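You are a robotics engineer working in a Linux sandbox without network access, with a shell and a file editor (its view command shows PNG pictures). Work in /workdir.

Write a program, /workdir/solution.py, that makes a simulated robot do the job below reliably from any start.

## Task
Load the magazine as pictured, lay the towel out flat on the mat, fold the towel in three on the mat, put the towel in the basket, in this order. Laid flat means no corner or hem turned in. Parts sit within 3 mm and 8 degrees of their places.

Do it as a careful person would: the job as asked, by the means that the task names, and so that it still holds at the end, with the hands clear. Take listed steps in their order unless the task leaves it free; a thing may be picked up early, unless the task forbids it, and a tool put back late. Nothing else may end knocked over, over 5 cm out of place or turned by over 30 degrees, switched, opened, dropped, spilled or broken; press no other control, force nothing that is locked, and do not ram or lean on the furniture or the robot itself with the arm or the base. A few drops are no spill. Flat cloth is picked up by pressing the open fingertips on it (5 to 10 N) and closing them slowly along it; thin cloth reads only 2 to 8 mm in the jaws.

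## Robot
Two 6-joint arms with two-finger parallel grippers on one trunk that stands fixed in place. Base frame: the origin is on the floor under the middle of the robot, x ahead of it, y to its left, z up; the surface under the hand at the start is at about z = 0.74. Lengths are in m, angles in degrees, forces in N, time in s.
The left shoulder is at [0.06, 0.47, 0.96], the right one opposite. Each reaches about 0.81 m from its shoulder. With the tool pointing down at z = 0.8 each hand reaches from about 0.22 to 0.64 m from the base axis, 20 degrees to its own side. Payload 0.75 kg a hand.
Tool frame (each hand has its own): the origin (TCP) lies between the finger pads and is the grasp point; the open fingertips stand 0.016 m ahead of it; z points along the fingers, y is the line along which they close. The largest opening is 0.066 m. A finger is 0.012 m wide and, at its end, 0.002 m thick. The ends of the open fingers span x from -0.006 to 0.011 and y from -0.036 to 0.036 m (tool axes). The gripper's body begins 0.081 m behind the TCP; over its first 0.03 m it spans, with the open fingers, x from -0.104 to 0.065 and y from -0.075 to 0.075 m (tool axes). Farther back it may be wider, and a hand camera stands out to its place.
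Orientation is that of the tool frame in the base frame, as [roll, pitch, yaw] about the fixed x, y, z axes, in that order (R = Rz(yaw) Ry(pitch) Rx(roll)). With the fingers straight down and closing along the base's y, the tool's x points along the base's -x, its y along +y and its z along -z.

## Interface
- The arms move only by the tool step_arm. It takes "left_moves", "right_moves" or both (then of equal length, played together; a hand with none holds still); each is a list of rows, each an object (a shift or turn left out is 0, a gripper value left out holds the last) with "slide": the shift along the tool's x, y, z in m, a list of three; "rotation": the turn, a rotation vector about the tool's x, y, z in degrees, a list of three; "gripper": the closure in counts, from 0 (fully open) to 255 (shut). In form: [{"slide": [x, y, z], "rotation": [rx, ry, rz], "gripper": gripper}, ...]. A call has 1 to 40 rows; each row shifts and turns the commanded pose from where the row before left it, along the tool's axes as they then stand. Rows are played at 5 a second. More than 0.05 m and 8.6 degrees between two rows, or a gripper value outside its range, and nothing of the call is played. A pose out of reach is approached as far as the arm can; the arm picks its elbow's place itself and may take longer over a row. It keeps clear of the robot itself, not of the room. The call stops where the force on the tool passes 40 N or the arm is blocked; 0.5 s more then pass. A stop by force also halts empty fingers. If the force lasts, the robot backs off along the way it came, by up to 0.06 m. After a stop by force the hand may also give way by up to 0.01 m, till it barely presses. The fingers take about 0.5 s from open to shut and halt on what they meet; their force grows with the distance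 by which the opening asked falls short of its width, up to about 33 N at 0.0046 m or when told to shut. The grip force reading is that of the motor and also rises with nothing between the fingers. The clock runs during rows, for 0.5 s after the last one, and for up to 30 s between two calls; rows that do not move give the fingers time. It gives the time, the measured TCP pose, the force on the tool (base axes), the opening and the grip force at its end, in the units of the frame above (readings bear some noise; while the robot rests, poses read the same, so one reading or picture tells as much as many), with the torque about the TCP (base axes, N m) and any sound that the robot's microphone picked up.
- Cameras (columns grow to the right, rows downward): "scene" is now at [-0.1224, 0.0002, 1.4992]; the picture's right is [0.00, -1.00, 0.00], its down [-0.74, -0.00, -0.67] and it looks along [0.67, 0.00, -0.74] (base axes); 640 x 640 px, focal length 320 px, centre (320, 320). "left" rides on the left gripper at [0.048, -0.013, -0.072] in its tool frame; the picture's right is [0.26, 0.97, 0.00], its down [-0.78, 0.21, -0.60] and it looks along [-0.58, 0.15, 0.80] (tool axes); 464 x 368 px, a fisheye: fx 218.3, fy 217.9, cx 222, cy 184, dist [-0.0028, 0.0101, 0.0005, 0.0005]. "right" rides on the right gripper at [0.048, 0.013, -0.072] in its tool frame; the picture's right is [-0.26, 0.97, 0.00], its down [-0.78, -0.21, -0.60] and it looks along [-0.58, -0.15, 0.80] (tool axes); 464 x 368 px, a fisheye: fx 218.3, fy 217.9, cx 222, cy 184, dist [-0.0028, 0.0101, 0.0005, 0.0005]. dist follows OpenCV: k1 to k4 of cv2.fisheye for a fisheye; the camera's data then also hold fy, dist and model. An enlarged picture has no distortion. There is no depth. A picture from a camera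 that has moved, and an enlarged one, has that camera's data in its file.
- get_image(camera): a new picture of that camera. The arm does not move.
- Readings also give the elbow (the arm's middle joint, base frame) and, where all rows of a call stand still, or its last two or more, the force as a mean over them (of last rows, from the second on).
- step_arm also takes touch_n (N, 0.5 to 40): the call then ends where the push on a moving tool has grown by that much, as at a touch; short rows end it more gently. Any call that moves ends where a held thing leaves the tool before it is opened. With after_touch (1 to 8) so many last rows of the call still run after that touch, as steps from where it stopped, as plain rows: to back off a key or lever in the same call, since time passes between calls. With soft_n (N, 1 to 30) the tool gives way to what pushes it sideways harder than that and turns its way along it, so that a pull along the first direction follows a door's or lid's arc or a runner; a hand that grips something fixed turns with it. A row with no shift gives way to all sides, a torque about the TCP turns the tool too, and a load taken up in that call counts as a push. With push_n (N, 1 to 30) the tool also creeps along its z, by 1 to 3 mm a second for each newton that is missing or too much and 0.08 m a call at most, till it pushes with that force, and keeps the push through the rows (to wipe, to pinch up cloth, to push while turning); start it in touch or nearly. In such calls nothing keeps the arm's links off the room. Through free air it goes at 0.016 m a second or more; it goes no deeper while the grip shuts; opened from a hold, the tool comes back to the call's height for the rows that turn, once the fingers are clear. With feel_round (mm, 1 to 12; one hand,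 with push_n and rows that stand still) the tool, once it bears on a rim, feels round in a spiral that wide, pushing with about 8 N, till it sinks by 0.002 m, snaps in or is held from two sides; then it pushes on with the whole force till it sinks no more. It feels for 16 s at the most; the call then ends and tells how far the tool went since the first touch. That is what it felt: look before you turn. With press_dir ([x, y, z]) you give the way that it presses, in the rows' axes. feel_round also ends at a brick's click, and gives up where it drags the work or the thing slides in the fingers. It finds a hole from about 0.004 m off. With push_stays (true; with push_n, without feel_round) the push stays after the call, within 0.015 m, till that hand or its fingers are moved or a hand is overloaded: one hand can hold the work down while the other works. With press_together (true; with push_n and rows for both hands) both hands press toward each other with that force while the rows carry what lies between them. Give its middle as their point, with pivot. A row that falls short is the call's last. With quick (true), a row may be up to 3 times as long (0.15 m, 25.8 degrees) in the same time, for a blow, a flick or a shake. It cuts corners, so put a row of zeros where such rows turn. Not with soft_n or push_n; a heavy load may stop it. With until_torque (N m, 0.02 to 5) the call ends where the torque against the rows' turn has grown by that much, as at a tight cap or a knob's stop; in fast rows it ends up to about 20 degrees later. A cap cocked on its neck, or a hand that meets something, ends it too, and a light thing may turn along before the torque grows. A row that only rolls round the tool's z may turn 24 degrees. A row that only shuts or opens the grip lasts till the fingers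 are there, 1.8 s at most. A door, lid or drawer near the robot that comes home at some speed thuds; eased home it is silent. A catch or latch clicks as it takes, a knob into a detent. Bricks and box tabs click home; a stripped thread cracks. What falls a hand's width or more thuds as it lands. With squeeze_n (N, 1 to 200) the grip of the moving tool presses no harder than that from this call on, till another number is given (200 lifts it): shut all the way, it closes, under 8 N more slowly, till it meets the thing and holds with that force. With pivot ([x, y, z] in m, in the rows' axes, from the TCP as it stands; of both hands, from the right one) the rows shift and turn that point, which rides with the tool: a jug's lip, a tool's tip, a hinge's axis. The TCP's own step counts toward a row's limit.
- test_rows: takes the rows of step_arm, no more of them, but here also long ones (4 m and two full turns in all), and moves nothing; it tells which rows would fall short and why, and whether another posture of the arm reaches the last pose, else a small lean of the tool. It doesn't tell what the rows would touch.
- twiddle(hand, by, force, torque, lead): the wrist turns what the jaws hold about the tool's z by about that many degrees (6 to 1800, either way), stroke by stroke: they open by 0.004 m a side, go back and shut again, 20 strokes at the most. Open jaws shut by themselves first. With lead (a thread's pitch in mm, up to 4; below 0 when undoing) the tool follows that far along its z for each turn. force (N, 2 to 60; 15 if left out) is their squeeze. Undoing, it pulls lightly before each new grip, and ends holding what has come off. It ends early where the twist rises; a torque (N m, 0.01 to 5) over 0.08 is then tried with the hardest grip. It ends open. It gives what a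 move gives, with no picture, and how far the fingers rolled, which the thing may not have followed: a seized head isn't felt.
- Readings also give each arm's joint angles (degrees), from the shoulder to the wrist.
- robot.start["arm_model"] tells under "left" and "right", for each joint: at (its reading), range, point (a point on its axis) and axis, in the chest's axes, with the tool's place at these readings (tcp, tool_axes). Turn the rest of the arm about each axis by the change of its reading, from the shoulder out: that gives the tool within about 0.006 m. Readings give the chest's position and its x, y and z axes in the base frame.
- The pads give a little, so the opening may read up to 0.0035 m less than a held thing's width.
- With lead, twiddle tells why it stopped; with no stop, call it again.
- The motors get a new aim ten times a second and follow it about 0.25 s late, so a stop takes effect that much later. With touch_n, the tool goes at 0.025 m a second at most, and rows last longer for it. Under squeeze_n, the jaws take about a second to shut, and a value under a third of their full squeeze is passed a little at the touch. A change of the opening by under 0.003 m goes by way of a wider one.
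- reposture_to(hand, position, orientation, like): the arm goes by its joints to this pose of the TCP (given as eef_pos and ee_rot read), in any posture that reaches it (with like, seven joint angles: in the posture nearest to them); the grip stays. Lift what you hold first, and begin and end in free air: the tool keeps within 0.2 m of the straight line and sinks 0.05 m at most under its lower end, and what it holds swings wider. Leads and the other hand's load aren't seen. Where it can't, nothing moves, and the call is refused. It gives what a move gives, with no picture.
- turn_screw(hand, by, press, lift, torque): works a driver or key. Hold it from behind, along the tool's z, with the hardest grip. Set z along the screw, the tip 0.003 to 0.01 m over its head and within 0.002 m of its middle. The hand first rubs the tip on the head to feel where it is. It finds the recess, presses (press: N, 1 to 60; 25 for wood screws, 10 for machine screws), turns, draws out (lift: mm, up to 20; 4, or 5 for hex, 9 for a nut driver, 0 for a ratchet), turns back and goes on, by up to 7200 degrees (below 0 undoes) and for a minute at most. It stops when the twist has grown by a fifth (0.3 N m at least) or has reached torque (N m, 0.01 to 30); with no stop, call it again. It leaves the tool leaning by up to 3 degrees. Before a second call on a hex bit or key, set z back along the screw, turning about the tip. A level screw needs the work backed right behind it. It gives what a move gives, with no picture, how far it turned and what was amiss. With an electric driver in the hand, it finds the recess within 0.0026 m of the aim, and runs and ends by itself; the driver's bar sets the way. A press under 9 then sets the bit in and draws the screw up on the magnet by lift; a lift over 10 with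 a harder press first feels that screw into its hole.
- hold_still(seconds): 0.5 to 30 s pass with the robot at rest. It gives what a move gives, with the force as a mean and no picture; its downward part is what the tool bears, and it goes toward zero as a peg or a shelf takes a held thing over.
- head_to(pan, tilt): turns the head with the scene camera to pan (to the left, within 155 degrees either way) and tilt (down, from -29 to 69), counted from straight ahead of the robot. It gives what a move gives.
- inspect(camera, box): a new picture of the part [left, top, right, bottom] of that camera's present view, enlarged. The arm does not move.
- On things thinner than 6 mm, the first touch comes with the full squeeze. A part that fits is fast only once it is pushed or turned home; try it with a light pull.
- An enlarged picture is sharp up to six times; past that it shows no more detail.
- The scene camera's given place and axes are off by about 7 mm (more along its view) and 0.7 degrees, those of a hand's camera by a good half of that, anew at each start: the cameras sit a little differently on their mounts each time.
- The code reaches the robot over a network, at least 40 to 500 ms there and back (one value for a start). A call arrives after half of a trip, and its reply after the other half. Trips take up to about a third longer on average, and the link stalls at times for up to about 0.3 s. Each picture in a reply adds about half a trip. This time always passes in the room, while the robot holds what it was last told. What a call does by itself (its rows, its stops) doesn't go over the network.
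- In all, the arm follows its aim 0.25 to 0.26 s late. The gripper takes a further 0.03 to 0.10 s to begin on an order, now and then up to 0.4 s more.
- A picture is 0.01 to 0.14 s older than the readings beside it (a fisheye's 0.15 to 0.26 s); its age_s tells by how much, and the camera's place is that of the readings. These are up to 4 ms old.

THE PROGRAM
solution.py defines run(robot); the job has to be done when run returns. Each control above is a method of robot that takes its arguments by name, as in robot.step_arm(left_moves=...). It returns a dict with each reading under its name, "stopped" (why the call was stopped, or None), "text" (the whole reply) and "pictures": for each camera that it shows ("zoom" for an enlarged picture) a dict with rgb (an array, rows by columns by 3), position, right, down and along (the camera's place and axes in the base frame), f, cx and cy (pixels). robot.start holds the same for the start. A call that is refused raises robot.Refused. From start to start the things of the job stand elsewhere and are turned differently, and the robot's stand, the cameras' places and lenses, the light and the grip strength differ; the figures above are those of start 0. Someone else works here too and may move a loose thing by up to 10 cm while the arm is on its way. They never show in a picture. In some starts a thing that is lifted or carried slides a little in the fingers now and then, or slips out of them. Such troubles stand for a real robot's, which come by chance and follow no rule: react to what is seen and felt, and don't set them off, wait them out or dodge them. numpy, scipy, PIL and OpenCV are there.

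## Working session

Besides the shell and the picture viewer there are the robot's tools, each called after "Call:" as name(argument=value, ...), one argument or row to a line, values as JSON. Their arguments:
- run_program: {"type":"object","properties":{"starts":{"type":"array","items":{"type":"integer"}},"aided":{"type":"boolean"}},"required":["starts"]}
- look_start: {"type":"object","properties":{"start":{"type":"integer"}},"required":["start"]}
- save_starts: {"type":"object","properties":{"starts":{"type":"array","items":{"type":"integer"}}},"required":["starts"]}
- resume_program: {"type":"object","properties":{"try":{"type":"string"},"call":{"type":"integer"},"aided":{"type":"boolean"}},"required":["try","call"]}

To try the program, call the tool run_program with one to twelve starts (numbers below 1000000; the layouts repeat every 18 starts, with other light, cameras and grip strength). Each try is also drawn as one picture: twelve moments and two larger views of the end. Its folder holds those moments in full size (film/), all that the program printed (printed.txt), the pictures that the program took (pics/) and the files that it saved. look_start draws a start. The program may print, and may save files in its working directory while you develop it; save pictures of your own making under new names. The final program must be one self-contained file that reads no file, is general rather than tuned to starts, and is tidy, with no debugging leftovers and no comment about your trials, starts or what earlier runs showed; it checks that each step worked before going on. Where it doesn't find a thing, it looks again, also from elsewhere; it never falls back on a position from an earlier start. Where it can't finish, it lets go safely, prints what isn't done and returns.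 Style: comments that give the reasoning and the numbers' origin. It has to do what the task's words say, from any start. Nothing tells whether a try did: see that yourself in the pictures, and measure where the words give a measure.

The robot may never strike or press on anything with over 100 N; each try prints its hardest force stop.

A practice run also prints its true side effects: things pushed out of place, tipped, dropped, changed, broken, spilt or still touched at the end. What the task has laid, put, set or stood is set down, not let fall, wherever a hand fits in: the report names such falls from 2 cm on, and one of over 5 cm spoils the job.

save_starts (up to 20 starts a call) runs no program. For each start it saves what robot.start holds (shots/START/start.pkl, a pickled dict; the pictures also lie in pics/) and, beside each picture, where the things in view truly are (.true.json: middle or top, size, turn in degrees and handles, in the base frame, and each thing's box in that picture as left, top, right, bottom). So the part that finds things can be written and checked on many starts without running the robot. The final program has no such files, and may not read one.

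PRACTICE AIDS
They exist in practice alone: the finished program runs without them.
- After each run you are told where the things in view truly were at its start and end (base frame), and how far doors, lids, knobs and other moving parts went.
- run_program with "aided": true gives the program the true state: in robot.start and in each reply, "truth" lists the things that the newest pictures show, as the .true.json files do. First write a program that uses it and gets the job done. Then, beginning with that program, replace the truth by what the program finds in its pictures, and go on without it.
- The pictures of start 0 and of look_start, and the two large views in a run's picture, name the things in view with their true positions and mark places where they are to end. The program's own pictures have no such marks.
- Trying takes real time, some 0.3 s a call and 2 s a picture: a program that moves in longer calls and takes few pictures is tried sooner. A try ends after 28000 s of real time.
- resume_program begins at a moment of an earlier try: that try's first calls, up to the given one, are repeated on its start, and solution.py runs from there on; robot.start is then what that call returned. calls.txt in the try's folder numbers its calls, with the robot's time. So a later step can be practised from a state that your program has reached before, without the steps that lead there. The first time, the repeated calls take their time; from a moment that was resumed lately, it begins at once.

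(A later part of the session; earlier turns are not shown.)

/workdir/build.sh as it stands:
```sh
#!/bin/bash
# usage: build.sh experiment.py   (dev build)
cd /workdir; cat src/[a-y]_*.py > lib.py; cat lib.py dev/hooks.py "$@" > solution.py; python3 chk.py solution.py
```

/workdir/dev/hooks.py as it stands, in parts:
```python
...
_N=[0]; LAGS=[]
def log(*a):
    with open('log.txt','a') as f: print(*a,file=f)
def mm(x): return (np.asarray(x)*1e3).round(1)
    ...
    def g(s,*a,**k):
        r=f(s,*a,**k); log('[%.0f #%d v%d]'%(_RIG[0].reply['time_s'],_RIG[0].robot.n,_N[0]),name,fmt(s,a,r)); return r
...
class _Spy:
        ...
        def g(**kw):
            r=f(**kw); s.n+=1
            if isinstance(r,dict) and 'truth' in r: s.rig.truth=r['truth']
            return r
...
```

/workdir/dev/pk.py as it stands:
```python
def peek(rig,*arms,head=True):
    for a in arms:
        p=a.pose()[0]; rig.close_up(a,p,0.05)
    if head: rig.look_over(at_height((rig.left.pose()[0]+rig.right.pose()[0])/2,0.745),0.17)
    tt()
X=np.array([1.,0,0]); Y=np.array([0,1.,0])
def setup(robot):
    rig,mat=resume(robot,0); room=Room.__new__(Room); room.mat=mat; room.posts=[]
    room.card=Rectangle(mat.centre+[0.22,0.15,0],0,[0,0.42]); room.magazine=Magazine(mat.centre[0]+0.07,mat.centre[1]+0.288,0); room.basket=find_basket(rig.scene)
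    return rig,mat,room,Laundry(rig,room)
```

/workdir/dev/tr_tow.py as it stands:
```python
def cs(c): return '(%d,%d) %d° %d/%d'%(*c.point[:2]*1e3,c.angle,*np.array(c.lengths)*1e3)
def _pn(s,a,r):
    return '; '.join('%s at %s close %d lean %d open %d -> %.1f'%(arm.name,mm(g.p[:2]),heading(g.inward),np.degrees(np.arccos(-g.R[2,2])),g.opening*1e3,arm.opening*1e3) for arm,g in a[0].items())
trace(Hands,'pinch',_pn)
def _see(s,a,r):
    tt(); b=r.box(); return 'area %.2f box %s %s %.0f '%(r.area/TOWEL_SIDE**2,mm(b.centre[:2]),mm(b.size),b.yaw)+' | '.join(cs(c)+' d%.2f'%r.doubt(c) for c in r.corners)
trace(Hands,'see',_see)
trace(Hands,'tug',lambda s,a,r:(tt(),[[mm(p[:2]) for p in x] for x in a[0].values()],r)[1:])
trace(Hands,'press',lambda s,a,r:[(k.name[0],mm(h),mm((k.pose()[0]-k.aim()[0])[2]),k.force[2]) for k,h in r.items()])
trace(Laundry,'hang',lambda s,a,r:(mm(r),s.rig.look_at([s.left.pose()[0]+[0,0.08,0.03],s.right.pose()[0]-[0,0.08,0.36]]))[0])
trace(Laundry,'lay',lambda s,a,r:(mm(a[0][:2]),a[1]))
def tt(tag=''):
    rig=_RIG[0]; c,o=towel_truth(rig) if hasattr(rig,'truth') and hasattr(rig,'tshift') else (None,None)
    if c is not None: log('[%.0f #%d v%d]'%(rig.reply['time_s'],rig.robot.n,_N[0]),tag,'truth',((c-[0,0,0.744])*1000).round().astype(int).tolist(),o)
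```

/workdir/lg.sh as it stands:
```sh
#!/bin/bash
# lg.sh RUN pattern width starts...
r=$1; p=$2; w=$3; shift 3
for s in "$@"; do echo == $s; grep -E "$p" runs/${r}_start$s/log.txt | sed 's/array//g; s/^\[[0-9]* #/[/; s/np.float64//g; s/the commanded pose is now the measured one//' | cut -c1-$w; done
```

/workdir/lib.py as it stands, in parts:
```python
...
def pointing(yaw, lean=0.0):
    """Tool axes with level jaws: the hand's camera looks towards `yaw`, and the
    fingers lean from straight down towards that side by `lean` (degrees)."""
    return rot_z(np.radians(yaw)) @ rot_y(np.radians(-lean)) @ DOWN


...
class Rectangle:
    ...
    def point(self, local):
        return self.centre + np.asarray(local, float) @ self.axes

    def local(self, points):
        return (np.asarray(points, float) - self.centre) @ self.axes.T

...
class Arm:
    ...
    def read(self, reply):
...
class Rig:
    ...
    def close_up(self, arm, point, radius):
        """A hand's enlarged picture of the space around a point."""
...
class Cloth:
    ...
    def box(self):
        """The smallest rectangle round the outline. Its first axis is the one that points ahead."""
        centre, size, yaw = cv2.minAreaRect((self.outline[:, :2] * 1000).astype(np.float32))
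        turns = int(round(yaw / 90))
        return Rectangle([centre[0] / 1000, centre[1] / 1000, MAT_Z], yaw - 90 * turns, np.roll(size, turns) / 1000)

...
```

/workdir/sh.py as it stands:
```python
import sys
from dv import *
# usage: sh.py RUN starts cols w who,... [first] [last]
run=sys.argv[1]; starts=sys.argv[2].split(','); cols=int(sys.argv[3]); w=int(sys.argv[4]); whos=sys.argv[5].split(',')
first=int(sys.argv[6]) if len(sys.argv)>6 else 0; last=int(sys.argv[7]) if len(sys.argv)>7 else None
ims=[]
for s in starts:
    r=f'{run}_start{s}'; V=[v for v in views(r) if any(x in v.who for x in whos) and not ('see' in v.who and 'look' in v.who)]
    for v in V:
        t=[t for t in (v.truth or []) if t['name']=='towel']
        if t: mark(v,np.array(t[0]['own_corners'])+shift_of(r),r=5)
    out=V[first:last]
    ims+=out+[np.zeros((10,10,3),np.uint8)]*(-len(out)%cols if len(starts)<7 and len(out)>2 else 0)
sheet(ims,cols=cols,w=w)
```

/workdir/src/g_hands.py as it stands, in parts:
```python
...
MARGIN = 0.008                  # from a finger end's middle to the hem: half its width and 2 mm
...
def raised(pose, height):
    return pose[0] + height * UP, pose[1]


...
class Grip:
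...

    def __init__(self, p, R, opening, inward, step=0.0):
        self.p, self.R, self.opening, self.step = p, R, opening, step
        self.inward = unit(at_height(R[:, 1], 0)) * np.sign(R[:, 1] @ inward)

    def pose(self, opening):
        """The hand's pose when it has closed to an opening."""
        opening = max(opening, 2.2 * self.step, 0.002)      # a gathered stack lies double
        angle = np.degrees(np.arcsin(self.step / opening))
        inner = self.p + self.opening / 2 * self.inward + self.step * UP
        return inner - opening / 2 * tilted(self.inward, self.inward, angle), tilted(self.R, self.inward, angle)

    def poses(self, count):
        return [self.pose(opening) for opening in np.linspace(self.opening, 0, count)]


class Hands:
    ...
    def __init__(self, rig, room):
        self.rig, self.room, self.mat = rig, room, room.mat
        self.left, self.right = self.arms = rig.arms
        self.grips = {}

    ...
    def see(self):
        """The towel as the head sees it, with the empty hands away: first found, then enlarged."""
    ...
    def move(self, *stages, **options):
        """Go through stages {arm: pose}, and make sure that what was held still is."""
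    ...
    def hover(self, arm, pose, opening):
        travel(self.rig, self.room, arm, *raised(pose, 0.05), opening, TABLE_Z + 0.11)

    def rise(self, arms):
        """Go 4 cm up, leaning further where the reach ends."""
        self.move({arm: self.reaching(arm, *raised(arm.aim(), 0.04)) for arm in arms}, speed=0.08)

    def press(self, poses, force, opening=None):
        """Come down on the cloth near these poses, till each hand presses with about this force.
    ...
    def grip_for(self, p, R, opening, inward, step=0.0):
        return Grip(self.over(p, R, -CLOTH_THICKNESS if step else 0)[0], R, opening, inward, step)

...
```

```bash
cd /workdir && cat src/d_room.py
```

```text
# ----------------------------------------------------------------------------
# The things that stand on the table, and keeping the hands clear of them
# ----------------------------------------------------------------------------

# The magazine's measures, triangulated from the head's and a hand's pictures.
CUP_COUNT = 10
CUP_RING = 0.047                # from the pin to a cup's middle
CUP_OUTER, CUP_INNER = 0.0121, 0.0090
CUP_FLOOR_Z, CUP_RIM_Z = TABLE_Z + 0.023, TABLE_Z + 0.034
POST_Z, PIN_Z = TABLE_Z + 0.049, TABLE_Z + 0.074
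PLATE_SIDE, PLATE_Z = 0.137, TABLE_Z + 0.010
# The instruction card leans back, and the basket is a shallow tray (measured likewise).
CARD_WIDTH, CARD_HEIGHT, CARD_LEAN = 0.42, 0.27, np.radians(25)
BASKET_SIZE, BASKET_RIM_Z = (0.35, 0.16), TABLE_Z + 0.04
# The robot's own trunk: front and top as test_rows reports them, with 1 cm to spare.
TRUNK_X, TRUNK_Z = 0.17, 0.872


def box_points(xs, ys, zs, step=0.014):
    axes = [np.linspace(a, b, int(np.ceil((b - a) / step)) + 1) for a, b in (xs, ys, zs)]
    points = np.stack(np.meshgrid(*axes), -1).reshape(-1, 3)
    return points[np.any((points == points.min(0)) | (points == points.max(0)), axis=1)]


# The hand's body in the tool's axes, from the finger ends, as its side views show it:
# the jaws' rail, the camera, the housing opposite it, and the wrist.
HAND_BODY = np.vstack([box_points((-0.028, 0.024), (-0.077, 0.077), (-0.122, -0.088)),
                       box_points((0.035, 0.061), (-0.022, 0.022), (-0.110, -0.087)),
                       box_points((-0.118, -0.060), (-0.025, 0.025), (-0.155, -0.109)),
                       box_points((-0.042, 0.030), (-0.030, 0.030), (-0.240, -0.120), 0.03)])


def finger_points(opening):
    """Points on both wedge-shaped fingers, in the tool's axes from the finger ends."""
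    return np.array([[x, sign * (opening / 2 + y), -d] for d in np.arange(0, 0.09, 0.005) for sign in (-1, 1)
                     for x in np.linspace(-0.006 - 0.37 * min(d, 0.07), 0.006 + 0.2 * min(d, 0.07), 4)
                     for y in (0.11 * d, 0.002 + 0.42 * min(d, 0.06))])


def edge_search(view, image, points, normals, reach, signed):
    """Look across a model's outline, up to `reach` pixels, for the strongest edge.

    `normals` point out of the outline. A signed edge must get lighter that way.
    Returns the edge pixels, the normals in the picture and the edges' contrast.
    """
    pixels = view.project(points)
    tangent = unit(view.project(points + 1e-4 * np.cross(normals, points - view.p)) - pixels)
    across = tangent[:, ::-1] * [-1, 1]
    across *= np.sign(np.sum(across * (view.project(points + 1e-4 * normals) - pixels), 1))[:, None]
    steps = np.arange(-reach - 1, reach + 1.01, 0.5)
    profile = sample(image, pixels[:, None] + steps[:, None] * across[:, None])
    slope = profile[:, 4:] - profile[:, :-4]
    slope = slope if signed else norm(slope)
    weight = np.maximum(slope - 0.7 * slope.max(1, keepdims=True), 0) ** 2
    offset = weight @ steps[2:-2] / (weight.sum(1) + 1e-9)
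    return pixels + offset[:, None] * across, across, slope.max(1) * view.inside(pixels, reach + 2)


def fit_outline(view, image, outline, start, spread, reaches, contrast, signed=True):
    """Adjust a model's parameters till its outline lies on the picture's edges.

    `outline(x)` gives points and outward normals, `spread` how far each parameter is trusted,
    `reaches` the shrinking search widths in m. Returns x and the share of the outline found.
    """
    x, spread = np.array(start, float), np.array(spread, float)
    scale = view.f[0] / norm(outline(x)[0].mean(0) - view.p)        # pixels per m
    for reach in reaches:
        reach = max(reach * scale, 2.0)
        edges, across, strength = edge_search(view, image, *outline(x), reach, signed)
        seen = strength > contrast

        def misses(x):
            return np.sum((view.project(outline(x)[0]) - edges) * across, 1)[seen]

        x = x + spread * least_squares(
            lambda step: np.r_[robust(misses(x + spread * step) / (0.25 * reach)), (x - start) / spread + step],
            np.zeros(len(x)), method="lm").x
    return x, np.sum(np.abs(misses(x)) < max(0.0004 * scale, 0.8)) / len(seen)


def place_outline(view, points, normals, reach, signed):
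    """The level shift, up to `reach`, that lays an outline on the picture's edges, and the share
    of it found. A signed outline has the darker red inside; any other, some change of colour."""
    image = np.log(blur(view.rgb[..., 0] if signed else view.rgb, 1.2) + 20)
    steps = np.arange(-reach, reach + 1e-6, 0.0005)
    shifts = np.array([[a, b, 0] for a in steps for b in steps])
    inner, outer = (sample(image, view.project(points + shifts[:, None] + step * normals)) for step in (-0.0006, 0.0006))
    contrast = np.minimum(outer - inner if signed else norm(outer - inner), 0.4).mean(1)
    x, share = fit_outline(view, image, lambda x: (points + [*x, 0], normals), shifts[contrast.argmax(), :2],
                           [0.005, 0.005], (0.001, 0.001), 0.1 if signed else 0.04, signed)
    return np.array([*x, 0]), share


def blueness(rgb):
    r, g, b = np.moveaxis(blur(rgb, 0.8), -1, 0)
    return (b - r) / (b + r + 20)


class Magazine:
    """The magazine's place. Cups are numbered counter-clockwise."""

    def __init__(self, x, y, yaw):
        self.centre, self.yaw = np.array([x, y, CUP_FLOOR_Z]), yaw
        self.cups = self.centre + CUP_RING * np.array([direction(yaw + 36 * k + 18) for k in range(CUP_COUNT)])


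def cup_edges(view, magazine):
    """The dark cups' edges against the light disc: the cup of each edge point, the point's
    offset from that cup's floor, and its normal towards the light side."""
    round_ = np.array([direction(a) for a in range(0, 360, 15)])
    cups, offsets, normals = [], [], []
    for k, cup in enumerate(magazine.cups):
        facing = round_ @ unit(at_height(view.p - cup, 0))
        # Against the disc one sees the rim's far side and the foot's near side; inside a cup
        # the floor is bounded by the rim's near side and the foot's far side.
        for radius, z, outward, near in ((CUP_OUTER, CUP_RIM_Z - 0.001, 1, -1), (CUP_OUTER, CUP_FLOOR_Z + 0.001, 1, 1),
                                         (CUP_INNER - 0.0004, CUP_RIM_Z - 0.001, -1, 1), (CUP_INNER, CUP_FLOOR_Z - 0.001, -1, -1)):
            part = round_[facing * near > 0.6]
            offsets.append(radius * part + (z - CUP_FLOOR_Z) * UP)
            normals.append(outward * part)
            cups += [k] * len(part)
    return np.array(cups), np.vstack(offsets), np.vstack(normals)


def fit_magazine(view, guess, reaches=(0.003, 0.002, 0.001, 0.001)):
    """The magazine that lays the cups' edges on the picture's, and the share of edges found."""
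    cups, offsets, normals = cup_edges(view, guess)
    x, share = fit_outline(view, blur(view.rgb[..., 0], 0.8), lambda x: (Magazine(*x).cups[cups] + offsets, normals),
                           [*guess.centre[:2], guess.yaw], [0.01, 0.01, 10], reaches, 10)
    return Magazine(*x), share


def find_magazine(rig):
    """The light disc ringed with dark cups on a blue plate, on the left arm's side."""
    plan = Plan([0.55, 0.3], 0.4, 0.003)
    top = plan.draw(rig.scene, CUP_FLOOR_Z)
    light, blue = np.log(blur(top[..., 0], 0.8) + 10), blueness(top)
    offsets = np.dstack(np.meshgrid(*[np.arange(-25, 26) * plan.cell] * 2))
    radius, sector = norm(offsets), np.degrees(np.arctan2(offsets[..., 1], offsets[..., 0])) // 45 % 8

    def mean(image, where):
        return cv2.filter2D(image, -1, (where / where.sum()).astype(np.float32))

    ring = (radius > 0.038) & (radius < 0.062)
    lightest = np.max([mean(light, ring & (sector == k)) for k in range(8)], axis=0)
    score = np.minimum(mean(light, radius < 0.03) - lightest, 4 * mean(blue, radius > 0.038) + 0.2)
    steps = np.arange(-0.016, 0.0161, 0.002)
    shifts = np.array([[a, b, 0] for a in steps for b in steps])
    for _ in range(3):
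        cell = cv2.minMaxLoc(score)[3]
        centre = plan.points(cell, CUP_FLOOR_Z)
        view = rig.look_over(centre, 0.09)
        # Try places and turns around the find, and refine the one with the most contrast at its edges.
        red, best = blur(view.rgb[..., 0], 2), (-np.inf,)
        for yaw in range(-18, 18, 3):
            guess = Magazine(*centre[:2], yaw)
            cups, offsets, normals = cup_edges(view, guess)
            edges = guess.cups[cups] + offsets + shifts[:, None]
            contrast = (sample(red, view.project(edges + 0.0015 * normals))
                        - sample(red, view.project(edges - 0.0015 * normals))).mean(1)
            best = max(best, (contrast.max(), *(centre + shifts[contrast.argmax()])[:2], yaw))
        magazine, share = fit_magazine(view, Magazine(*best[1:]))
        if share > 0.28:
            rims = np.array([direction(a) * 0.0105 + (CUP_RIM_Z - CUP_FLOOR_Z) * UP for a in range(0, 360, 30)])
            tint = sample(blueness(view.rgb), view.project(magazine.cups[:, None] + rims)).mean(1)
            magazine.blue = tint > np.median(tint)
            return magazine
        cv2.circle(score, cell, 25, -9, -1)
    raise Trouble("the magazine was not found")


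def best_placing(image, plan, pattern, yaws):
    """Where, and at which turn, a pattern of weights over (along, across) fits a plan best."""
    reach = int(0.24 / plan.cell)
    offsets = np.dstack(np.meshgrid(*[np.arange(-reach, reach + 1) * plan.cell] * 2))
    best = (-np.inf,)
    for yaw in yaws:
        weights = pattern(offsets @ direction(yaw)[:2], offsets @ direction(yaw + 90)[:2]).astype(np.float32)
        _, value, _, cell = cv2.minMaxLoc(cv2.filter2D(image, -1, weights / np.abs(weights).sum()))
        best = max(best, (value, yaw, cell))
    return best[0], plan.points(best[2], TABLE_Z), best[1]


def find_card(view, mat):
    """The card's foot: a long straight step from the table to white paper, beyond the mat's middle."""
    plan = Plan([mat.centre[0] + 0.25, mat.centre[1] + 0.15], 0.45, 0.003)
    light = np.log(blur(plan.draw(view, TABLE_Z).min(2), 0.7) + 10)
    light[plan.grid(0)[..., 0] < mat.centre[0] + 0.08] = np.median(light)
    _, centre, yaw = best_placing(light, plan, lambda u, v: np.sign(u) * (np.abs(u) < 0.009) * (np.abs(v) < CARD_WIDTH / 2),
                                  np.arange(-30, 30.1, 1.5))
    return Rectangle(centre, yaw, [0, CARD_WIDTH])


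def find_basket(view):
    """The blue tray on the right arm's side, as the rectangle of its rim, or None."""
    plan = Plan([0.6, -0.42], 0.42, 0.004)
    blue = blueness(view.rgb)
    length, width = BASKET_SIZE

    def tray(u, v):
        outside = np.maximum(np.abs(u) - length / 2, np.abs(v) - width / 2)
        return 1.0 * (outside < 0) - 1.5 * (outside > 0.015) * (outside < 0.05)

    value, centre, yaw = best_placing(plan.draw(view, BASKET_RIM_Z - 0.02, blue), plan, tray, range(-180, 0, 4))
    if value < 0.04:
        return None
    rough = Rectangle(centre, yaw, BASKET_SIZE)
    everywhere = np.dstack(np.meshgrid(*map(np.arange, view.rgb.shape[1::-1])))
    near = rough.outside(view.on_plane(everywhere, BASKET_RIM_Z - 0.02)) < 0.035
    inside, around = np.median(blue[near]), np.percentile(blue[near], 10)
    mask = cv2.morphologyEx((near & (blue > (inside + around) / 2)).astype(np.uint8), cv2.MORPH_CLOSE, disc(3))
    seen = outlines(mask)[0]
    # The box and the blue patch must reach equally far in every direction of the picture.
    ways = np.array([direction(a)[:2] for a in range(0, 360, 5)]).T

    def misses(x):
        corners = Rectangle([x[0], x[1], TABLE_Z], x[2], BASKET_SIZE).corners()
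        box = view.project(np.vstack([corners, corners + (BASKET_RIM_Z - TABLE_Z) * UP]))
        return robust(((box @ ways).max(0) - (seen @ ways).max(0)) / 2)

    x = least_squares(misses, [*centre[:2], yaw], x_scale=[0.01, 0.01, 2]).x
    return Rectangle([x[0], x[1], TABLE_Z], x[2], BASKET_SIZE)


class Room:
    """What stands on the table."""

    def __init__(self, rig, mat):
        self.mat = mat
        self.card = find_card(rig.scene, mat)
        self.magazine = find_magazine(rig)
        self.basket = find_basket(rig.scene)
        self.posts = []             # loose round things as (middle, radius, height of the top, its edge's rounding)

    def gap(self, points, skip=None):
        """The least distance of any of the points from a thing, below 0 inside one.
        A loose thing that stands at `skip` is left out."""
        z, centre = points[:, 2], self.magazine.centre
        behind, along = self.card.local(points).T
        gaps = [np.max([(z - TABLE_Z) * np.sin(CARD_LEAN) - behind * np.cos(CARD_LEAN),
                        np.abs(along) - CARD_WIDTH / 2, z - TABLE_Z - CARD_HEIGHT], axis=0),
                np.maximum(Rectangle(centre, self.magazine.yaw, [PLATE_SIDE] * 2).outside(points), z - PLATE_Z),
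                np.maximum(points[:, 0] - TRUNK_X, z - TRUNK_Z)]
        if self.basket is not None:
            gaps.append(np.maximum(np.abs(self.basket.outside(points) + 0.003) - 0.003, z - BASKET_RIM_Z))
        posts = [post for post in self.posts if skip is None or norm((post[0] - skip)[:2]) > 0.01]
        posts += [(centre, 0.062, CUP_FLOOR_Z, 0), (centre, 0.011, POST_Z, 0), (centre, 0.005, PIN_Z, 0.002)]
        for middle, radius, top, rounding in posts:
            beyond = np.array([norm((points - middle)[:, :2]) - radius, z - top]) + rounding
            gaps.append(norm(np.maximum(beyond, 0), 0) + np.minimum(beyond.max(0), 0) - rounding)
        return np.min(gaps)

    def clearance(self, p, R, opening, skip=None):
        """How far a hand at this pose stays from everything. The body, whose place is
        known less well than the fingers', counts as 4 mm larger."""
        body = p + HAND_BODY @ R.T
        return min(self.gap(p + finger_points(opening) @ R.T, skip),
                   self.gap(body) - 0.004, body[:, 2].min() - MAT_Z - 0.004)

    def passable(self, arm, joints, poses, opening, skip=None, margin=0.002):
        """Whether an arm can go from these joints along straight lines through the poses."""
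        try:
            for p, R in poses:
                p0, R0 = arm.pose_of(joints)
                spin = turn_vector(R0.T @ R)
                count = int(max(norm(p - p0) / 0.03, norm(spin) / 0.25)) + 1
                for share in np.arange(1, count + 1) / count:
                    pose = p0 + share * (p - p0), R0 @ turn(share * spin)
                    joints, before = arm.solve(*pose, joints), joints
                    if np.abs(joints - before).max() > 1 or self.clearance(*pose, opening, skip) < margin:
                        return False
        except OutOfReach:
            return False
        return True


def travel(rig, room, arm, p, R, opening, lowest=TABLE_Z + 0.085):
    """Take an empty hand up, across and down to a pose, as low as the things in its way allow."""
    p0, R0 = arm.aim()
    if norm(p - p0) < 0.03 and norm(turn_vector(R0.T @ R)) < 0.1:
        return rig.go(arm, p, R, speed=0.1, opening=opening)
    for z in lowest + np.array([0, 0.05, 0.11, 0.18]):
        # Away from the table the fingers stand as the arm reaches best.
        up, over = at_height(p0, max(z, p0[2])), at_height(p, max(z, p[2]))
        ends = [(up, arm.leaned_out(up, R0)), (over, arm.leaned_out(over, R))]
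        if any(end[1] is None for end in ends):
            continue
        # The joints turn evenly between the two, into the posture that leads down to the pose.
        try:
            start, end = arm.solve(*ends[0], arm.goal), rig.leg(arm, arm.solve(p, R), ends[1], 8, False)[-1]
        except OutOfReach:
            continue
        if all(room.clearance(*arm.pose_of(start + share * (end - start)), MAX_OPENING) > 0.005
               for share in np.linspace(0, 1, 15)):
            if up[2] > p0[2] + 0.001:
                rig.move({arm: [(*ends[0], arm.goal)]}, speed=0.15, swing=np.abs(start - arm.goal).max() > 1)
            rig.move({arm: [(*ends[1], end)]}, speed=0.25, swing=True, opening=opening)
            if np.abs(arm.goal - end).max() > np.radians(15):
                rig.anchor(arm, end)
            return rig.go(arm, p, R, speed=0.12, rest=1) if over[2] > p[2] + 0.001 else None
    raise Trouble("the %s hand has no free way" % arm.name)


def withdraw(rig, room, arm):
    """Take an empty hand out of the head's view."""
    p, R = parked(arm)
    if norm(arm.aim()[0] - p) > 0.01:
        travel(rig, room, arm, p, R, MAX_OPENING)
```

```bash
cd /workdir && for s in 0 5; do grep -A3 "stopped" runs/032_start$s/log.txt | tail -5 | cut -c1-330; done; ./lg.sh 032 "pinch" 120 8 11 12; ./lg.sh 032 "truth" 150 0 5 8 12 | grep -E "==|0\.[89]"; tail -5 runs/032_start0/calls.txt | cut -c1-300; ls runs/032_start0 | grep -v pkl
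```

```text
  File "solution.py", line 2087, in run
    try: main(robot)
--
<run_path>.Trouble: a move was cut short (stopped in row 4 (right hand): the force on the tool passed its limit at 45 N (the readings are from after the stop); the commanded pose is now the measured one)

  File "solution.py", line 2087, in run
    try: main(robot)
--
<run_path>.Trouble: a move was cut short (stopped in row 4 (right hand): the force on the tool passed its limit at 55 N (the readings are from after the stop); the commanded pose is now the measured one)

== 8
[59 v26] pinch right at [ 336.2 -404.8] close -46 lean 4 open 44 -> 0.0
[70 v27] pinch right at [ 338.  -407.8] close -46 lean 4 open 52 -> 2.6
[84 v30] pinch left at [356.4 -99. ] close -141 lean 19 open 44 -> 2.2
[105 v34] pinch left at [376.3 -99.7] close 51 lean 24 open 44 -> 2.2
[130 v38] pinch right at [362.7   2. ] close 10 lean 4 open 44 -> 2.6
[144 v41] pinch left at [ 314.5 -111.2] close -129 lean 19 open 44 -> 2.6
[167 v45] pinch left at [ 406. -137.] close 30 lean 36 open 44 -> 2.2
[196 v49] pinch right at [357.3  -9.5] close 17 lean 4 open 44 -> 2.6
[210 v52] pinch left at [ 321.9 -100.3] close -130 lean 19 open 44 -> 2.2
[232 v56] pinch left at [ 383.8 -109.1] close 52 lean 27 open 44 -> 2.2
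[257 v60] pinch left at [340.6 -15.3] close -83 lean 4 open 44 -> 2.6
[266 v61] pinch right at [ 400.2 -239.2] close 109 lean 4 open 44 -> 2.2
[334 v67] pinch left at [464.9  14.1] close 179 lean 11 open 44 -> 2.2; right at [ 464.8 -248. ] close 179 lean 11 open 
[352 v70] pinch right at [ 313.1 -240.3] close 88 lean 4 open 64 -> 12.6
== 11
[60 v26] pinch right at [ 390.1 -472.5] close 115 lean 4 open 44 -> 3.2
[74 v29] pinch left at [379.8 -51.6] close -25 lean 11 open 44 -> 2.6
[97 v33] pinch left at [391.6 -69.9] close 6 lean 11 open 44 -> 0.0
TROUBLE OutOfReach('a joint of the left arm is at its end') ['open_out', 'take', 'g', 'pinch', 'move', 'move', 'leg', 's
[123 v37] pinch right at [477.8 116.9] close -33 lean 44 open 44 -> 2.2
[150 v43] pinch right at [ 334.5 -127.9] close 10 lean 4 open 44 -> 8.6
[164 v46] pinch left at [393.3 -51.7] close -175 lean 4 open 44 -> 2.9
[186 v50] pinch left at [465.6  17.1] close 79 lean 4 open 44 -> 2.9
[211 v54] pinch right at [411.5  92.3] close -13 lean 27 open 44 -> 2.6
[225 v57] pinch left at [443.1 -53.4] close -112 lean 19 open 44 -> 0.0
TROUBLE OutOfReach('a joint of the left arm is at its end') ['open_out', 'take', 'g', 'pinch', 'move', 'move', 'leg', 's
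== 12
[61 v26] pinch right at [ 429.8 -298.6] close -11 lean 4 open 44 -> 2.4
[75 v29] pinch left at [490.  -46.8] close -139 lean 27 open 44 -> 2.2
[97 v33] pinch left at [476.1 -54.2] close 53 lean 24 open 44 -> 2.2
[122 v37] pinch left at [438.   36.3] close -81 lean 4 open 44 -> 2.6
[132 v38] pinch right at [ 529.8 -143.2] close 86 lean 4 open 44 -> 2.2
[206 v44] pinch left at [592.7  56.1] close -151 lean 27 open 44 -> 0.0; right at [ 584.1 -202.7] close 178 lean 11 open
== 0
[166 v42]  truth [[642, 111, 1], [358, 104, 16], [353, -113, 1], [625, -180, 10]] 0.94
[181 v42]  truth [[642, 111, 1], [353, 118, 10], [350, -118, 1], [625, -180, 10]] 0.94
[187 v44]  truth [[642, 111, 1], [353, 118, 10], [350, -118, 1], [625, -180, 10]] 0.94
== 5
[121 v37]  truth [[308, 90, -3], [307, -204, 3], [548, -208, 8], [532, 57, 13]] 0.85
[155 v42]  truth [[308, 86, -3], [307, -203, 3], [547, -209, 8], [532, 57, 13]] 0.85
[189 v47]  truth [[309, 83, -3], [307, -203, 3], [548, -209, 8], [532, 57, 13]] 0.85
[239 v53]  truth [[279, -21, 1], [271, -220, 1], [558, -250, 10], [553, 44, 1]] 0.92
[256 v53]  truth [[278, -17, 1], [267, -223, 1], [551, -248, 9], [553, 44, 1]] 0.91
[270 v53]  truth [[278, -17, 1], [267, -223, 1], [551, -248, 9], [553, 44, 1]] 0.91
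[276 v55]  truth [[278, -17, 1], [267, -223, 1], [551, -248, 9], [553, 44, 1]] 0.91
== 8
[287 v64]  truth [[276, -241, 7], [276, -16, 1], [560, 31, 1], [547, -252, 1]] 0.92
[303 v64]  truth [[275, -256, 6], [277, -18, 1], [560, 31, 1], [547, -252, 1]] 0.94
[317 v64]  truth [[272, -255, 6], [277, -18, 1], [560, 31, 1], [547, -252, 1]] 0.95
[323 v66]  truth [[272, -255, 6], [277, -18, 1], [560, 31, 1], [547, -252, 1]] 0.95
== 12
[158 v41]  truth [[397, -156, 1], [405, 81, 2], [686, 68, 1], [661, -202, 1]] 0.92
[175 v41]  truth [[400, -156, 1], [407, 80, 1], [686, 68, 1], [661, -202, 1]] 0.92
[189 v41]  truth [[400, -156, 1], [407, 80, 1], [686, 68, 1], [661, -202, 1]] 0.93
[195 v43]  truth [[400, -156, 1], [407, 80, 1], [686, 68, 1], [661, -202, 1]] 0.93
213 455.6 s step_arm
214 457.0 s step_arm
215 458.4 s step_arm
216 460.2 s step_arm
217 461.9 s reposture_to
calls.txt
film
film.png
log.txt
pics
printed.txt
solution.py
```

```bash
cd /workdir && cat mkstate.py | head -20; python3 - <<'E'
import re
s=open('src/g_hands.py').read()
s=s.replace('''    def __init__(self, p, R, opening, inward, step=0.0):
        self.p, self.R, self.opening, self.step = p, R, opening, step
''','''    def __init__(self, p, R, opening, inward, step=0.0, tilt=0.0):
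        self.p, self.R, self.opening, self.step, self.tilt = p, R, opening, step, tilt
''').replace("angle = np.degrees(np.arcsin(self.step / opening))","angle = self.tilt + np.degrees(np.arcsin(self.step / opening))")
open('src/g_hands.py','w').write(s)
E
cat > dev/e23.py <<'E'
def trial(H,arm,p,inward,lean,opening,tilt,force,yaw):
    R=pointing(yaw,lean); g=H.grip_for(p+(opening/2+MARGIN)*inward,R,opening,inward); g.tilt=tilt
    H.hover(arm,g.pose(opening),opening)
    h=H.press({arm:g.pose(opening)},force,opening)[arm]
    H.move(*[{arm:raised(g.poses(11)[k],h)} for k in range(1,11)],opening=0.0,rows=1,rest=2)
    w=arm.opening; F=arm.force.copy(); H.rig.close_up(arm,arm.pose()[0],0.05)
    log('TRIAL',arm.name,'lean',lean,'open',opening,'tilt',tilt,'force',force,'h',mm(h),'->',mm(w),F,'v',_N[0])
    H.move(*[{arm:raised(g.poses(6)[k],h)} for k in range(4,-1,-1)],opening=opening,rows=1,rest=1)
    H.rise([arm])
def main(robot):
    rig,mat,room,H=setup(robot); cl=H.see(); b=cl.box()
    for arm in H.arms:
        inward=-arm.side*b.axes[1]
        for k,(tilt,opening,force) in enumerate([(-4,.044,5),(-2,.044,5),(0,.044,5),(2,.044,5),(4,.044,5),(7,.044,5),(2,.034,5),(4,.034,5),(2,.026,5),(2,.044,2)]):
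            u=[-0.02,-0.12,0.04,-0.07][k%4]
            v=b.local(cl.outline); v=v[np.abs(v[:,0]-u)<0.004,1]; v=v.max() if arm.side>0 else v.min()
            try: trial(H,arm,b.point([u,v]),inward,4,opening,tilt,force,b.yaw)
            except Trouble as e: log('TROUBLE',e)
            if k%4==3: cl=H.see()
        cl=H.see()
E
python3 mkstate.py 021_start0 && ./build.sh dev/st.py dev/tr_tow.py dev/pk.py dev/e23.py
```

```text
import sys,pickle,zlib,base64
from dv import *
run=sys.argv[1]; s=int(run.split('start')[1])
st=pickle.load(open(f'shots/{s%18}/start.pkl','rb'))
print('STATE=%r'%base64.b64encode(zlib.compress(pickle.dumps((state(run),st['arm_model'],np.array([t for t in start_truth(s) if t['name']=='mat'][0]['top']))))))
STATE=b'eJzNVmlQE2cYDhBQaItAPfFAqyhFQa2MxwB+GaB+lFDaYABFYozJwkYhCSFRQNBIhQiTVsZsnXpUnEYK1gsoigf6SSpVB+oBtNgKKV4VqpZ6VKtV7JdsEoIGmf7r9yPZeZ/3fPZ9dlfF/NzXjWE6uZSfhkkSAhGlGS5RpsmyAvlCqZwITFOmKsQCuVyQRWne5MsJoVSSoZArhQpKS2mcTZ6UZpBERLtoKTYjnwp3WE6pqVjKj+3AdsqnSGeNs0iRJSOMIY7Jc6nCjTTqpHEIoWJiYqJe4GP6YTMU1PLC8JEeKk3wicXrkdrg47v5cjxg6OewD5NZgMIwySQHGauQrtYabKcCivQsDI9sDy8+3fWiG5wVOB1I3JgKRk3ifTdrH4mKozxLZxenopycJt09jM8I4xz89mMugh6e3t46EtTk1cdU5nDBfWFsx0OMG+sUUBqnNIGCslMv31RtpJG3npIOYPyfLNqCHKeqh/98/pYpGoIdstDxGMBpmAJ5WgZlYjiVSLaX0YXOOEPdPmlLVTeFYodtTxLvSEfe/3TLb0bkgcXaOkOkoQJMjI/yb+SuBLrmsV+GPdGifvgw95fypDXnwdYwUPX+yAXa6HjwLCipp21QcD8sWnrojqq9MObRMtS8bJOXJ4ePQjgblk69lYViPmmLblq8BPkNYe8rz5IC9QRpFy9bYsqmxrsgF6eQr5vNK31RnPRuAeriTW0Wsn2Qoxf/YFCpEOiTxMFX5n8FisaEPRxWUY6O+T4LVa3XDTCby8qvoTuVj6rD/U8WFIeCoIhyjrt78gCz7T3hUfk4gUD+SUcH3z8nRmWdBzsF1bmovaEsWQ/WgaSiDb/vl0vQ0PIAtzmbM82zKZW998545Yi3gkf5QdYHMl2rW2g6ZE2BB4ZmX42EDPOBrFilflOS3yMbS0Kj31/YhqMEJm8CUyaQpBDGVMZsp4gOs6f5gjBZEy3xHFWv1ZrVcmGysqy1klk2GfrJyzJb+arX+eIuZVKxRGHpEhw4wrmdP+4IBAY8Ax4EonKtonbF2qeEfbhPhwPBdWYeweWAjrdGp6+CoMnV0cC4VEPDFyvur6nqqYeg8bOidIN4PwTNb3QYmjaep+GWGlVQWv1PEOj3aLG9GcOffvRrsCjRDH8j0v895xCGz3g0vLt0JwTnKgp3TYnl4iGZgkxxhmXGV9iF6E/bLjubE/PVWgMEN2ZO7sps6ek7xKvRfWd8fTS6Mf709tLrXOyHKpckzN8LUfW0kJ13UGU/0cB79rXbY8IDaDj3t20t00JKIMrTOS+cPEIPQfeLwMjOsnF4RpeMVLGIME1ZSB9C46QQyiianV3FRs4xOzeM5K6A4PiQKcen30kgNK4KqTSVL8gkrAxZ+IAgLvoLvssjCoI1g7c5Kn0X0G1YrVY/cz/0jNklJ1edrZ5ntUJk7VJpeZBgoZGxtMrK6KVgTZuI1SbbbaMpboJ5XyqNW8W5A1lx0Y34/ICjtLOMhyC5/299kbyXlYV6lUXfE8I+3HetBoD1E+edun33KUSttCQguFQV4B7PHEXDl1xXHtWsxbemYXb2kOIttVhrORsOtX0PaPhH5nopg2yDqC4iZe7YXATBhboTpZ47OszKekw8L/rlGIaX7hyN9wCXS/xD6FPkisd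L7ldUwFZUqPPJlXcu3lyGFxvLfcSia/9JVANEg+tdV41Sx/Jpn+5dcnI1REciLr69x3+GJdo0Po520EkCK09DsBBjce8JaFhlfhgh1fIPm+7teWazrqTURk1kOs0G5jm8h4fZyGx5/uDwAgjKz1zLY9WoCDLjZf0gXi6KXNewGSt36PXa5sQCuiJ/QsDqmZvqe/VjKU3DZl97DSmV9t+Z7n2/vEgvu99du2Whbq26DrBtq+n0+aJRU4H/AsqR3aA='
```

Call:
resume_program(
  try="021_start0",
  call=182,
  aided=true,
)

```text
start 0: the program ran to its end; ended at 752 s after 205 calls; force stops 0; side effects: none; picture: runs/033_start0/film.png
truly, at the start (base frame, m): plain weld tip middle [0.448, 0.213, 0.751], turned 18.0 degrees; plain weld tip middle [0.493, 0.367, 0.751], turned -99.0 degrees; plain weld tip middle [0.407, 0.33, 0.751], turned 72.0 degrees; plain weld tip middle [0.455, 0.5, 0.751], turned 86.0 degrees; plain weld tip middle [0.417, 0.292, 0.751], turned 19.0 degrees; coated weld tip middle [0.507, 0.185, 0.751], turned -117.0 degrees; coated weld tip middle [0.344, 0.35, 0.751], turned -109.0 degrees; coated weld tip middle [0.396, 0.485, 0.751], turned -16.0 degrees; coated weld tip middle [0.432, 0.372, 0.751], turned 55.0 degrees; coated weld tip middle [0.478, 0.319, 0.751], turned 169.0 degrees; magazine cover middle [0.62, 0.415, 0.75], turned 9.0 degrees; towel middle [0.464, -0.33, 0.759], its own corners [[0.489, -0.303, 0.741], [0.511, -0.411, 0.741], [0.496, -0.441, 0.748], [0.361, -0.245, 0.741]], 35% lying open; mat top [0.52, -0.025, 0.744], turned -90.0 degrees; basket top [0.672, -0.422, 0.744], turned -93.0 degrees
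truly, at the end (base frame, m): plain weld tip middle [0.448, 0.213, 0.751], turned 18.0 degrees; plain weld tip middle [0.493, 0.367, 0.751], turned -99.0 degrees; plain weld tip middle [0.407, 0.33, 0.751], turned 72.0 degrees; plain weld tip middle [0.455, 0.5, 0.751], turned 86.0 degrees; plain weld tip middle [0.417, 0.292, 0.751], turned 19.0 degrees; coated weld tip middle [0.507, 0.185, 0.751], turned -117.0 degrees; coated weld tip middle [0.344, 0.35, 0.751], turned -109.0 degrees; coated weld tip middle [0.396, 0.485, 0.751], turned -16.0 degrees; coated weld tip middle [0.432, 0.372, 0.751], turned 55.0 degrees; coated weld tip middle [0.478, 0.319, 0.751], turned 169.0 degrees; magazine cover middle [0.62, 0.415, 0.75], turned 9.0 degrees; towel middle [0.505, -0.024, 0.749], its own corners [[0.636, 0.117, 0.745], [0.39, 0.091, 0.748], [0.383, -0.131, 0.75], [0.621, -0.146, 0.77]], 74% lying open; mat top [0.52, -0.025, 0.744], turned -90.0 degrees; basket top [0.672, -0.422, 0.744], turned -93.0 degrees
wall 1095
```

```bash
cd /workdir && ./lg.sh 033 "TRIAL|TROUBLE|truth" 130 0; python3 sh.py 033 0 7 270 trial,see
```

```text
== 0
[9 v3]  truth [[656, 115, 1], [371, 112, 2], [370, -161, 5], [620, -161, 17]] 0.92
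TROUBLE a joint of the left arm is at its end
TRIAL left lean 4 open 0.044 tilt -2 force 5 h -6.5 -> 8.4 [-12.3  18.3  11.6] v 4
TROUBLE the left hand has no free way
TRIAL left lean 4 open 0.044 tilt 2 force 5 h -4.9 -> 1.9 [-11.7  16.9   7.6] v 5
[41 v7]  truth [[653, 115, 1], [369, 94, 1], [370, -161, 5], [620, -161, 17]] 0.9
TRIAL left lean 4 open 0.044 tilt 4 force 5 h -4.0 -> 2.2 [-15.7  18.7   6.4] v 8
TRIAL left lean 4 open 0.044 tilt 7 force 5 h -1.6 -> 2.9 [-9.3 13.5  6.1] v 9
TROUBLE the left hand has no free way
TRIAL left lean 4 open 0.034 tilt 4 force 5 h -2.0 -> 2.6 [-8.6 10.7  5.9] v 10
[75 v12]  truth [[640, 119, 1], [391, 104, 4], [365, -159, 5], [628, -158, 17]] 0.86
TRIAL left lean 4 open 0.026 tilt 2 force 5 h -4.3 -> 2.2 [-16.6  18.4   5.7] v 13
TRIAL left lean 4 open 0.044 tilt 2 force 2 h 3.4 -> 2.2 [-8.8 11.5  3.7] v 14
[99 v16]  truth [[635, 120, 1], [390, 93, 4], [365, -159, 5], [628, -158, 18]] 0.84
TRIAL right lean 4 open 0.044 tilt -4 force 5 h -7.0 -> 0.0 [-16.1 -16.7   7. ] v 17
TRIAL right lean 4 open 0.044 tilt -2 force 5 h -4.0 -> 2.4 [ -9.2 -15.7  10.8] v 18
TROUBLE a joint of the right arm is at its end
TRIAL right lean 4 open 0.044 tilt 2 force 5 h -7.0 -> 2.4 [-13.8 -15.2  11.4] v 19
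[138 v21]  truth [[635, 120, 1], [390, 93, 4], [380, -155, 5], [631, -163, 9]] 0.8
TRIAL right lean 4 open 0.044 tilt 4 force 5 h -4.6 -> 2.4 [ -9.2 -12.6   6.2] v 22
TRIAL right lean 4 open 0.044 tilt 7 force 5 h 0.3 -> 2.4 [ -8.5 -11.1   3.1] v 23
TROUBLE a joint of the right arm is at its end
TRIAL right lean 4 open 0.034 tilt 4 force 5 h 3.2 -> 1.9 [-12.1 -11.1   3. ] v 24
[177 v26]  truth [[636, 120, 1], [390, 93, 4], [386, -136, 8], [621, -141, 27]] 0.74
TRIAL right lean 4 open 0.026 tilt 2 force 5 h -6.9 -> 2.2 [-15.4 -17.5   9.3] v 27
TRIAL right lean 4 open 0.044 tilt 2 force 2 h -0.4 -> 3.4 [ -9.  -12.2   4.4] v 28
[202 v30]  truth [[636, 120, 1], [390, 94, 4], [383, -128, 6], [621, -143, 26]] 0.74
```

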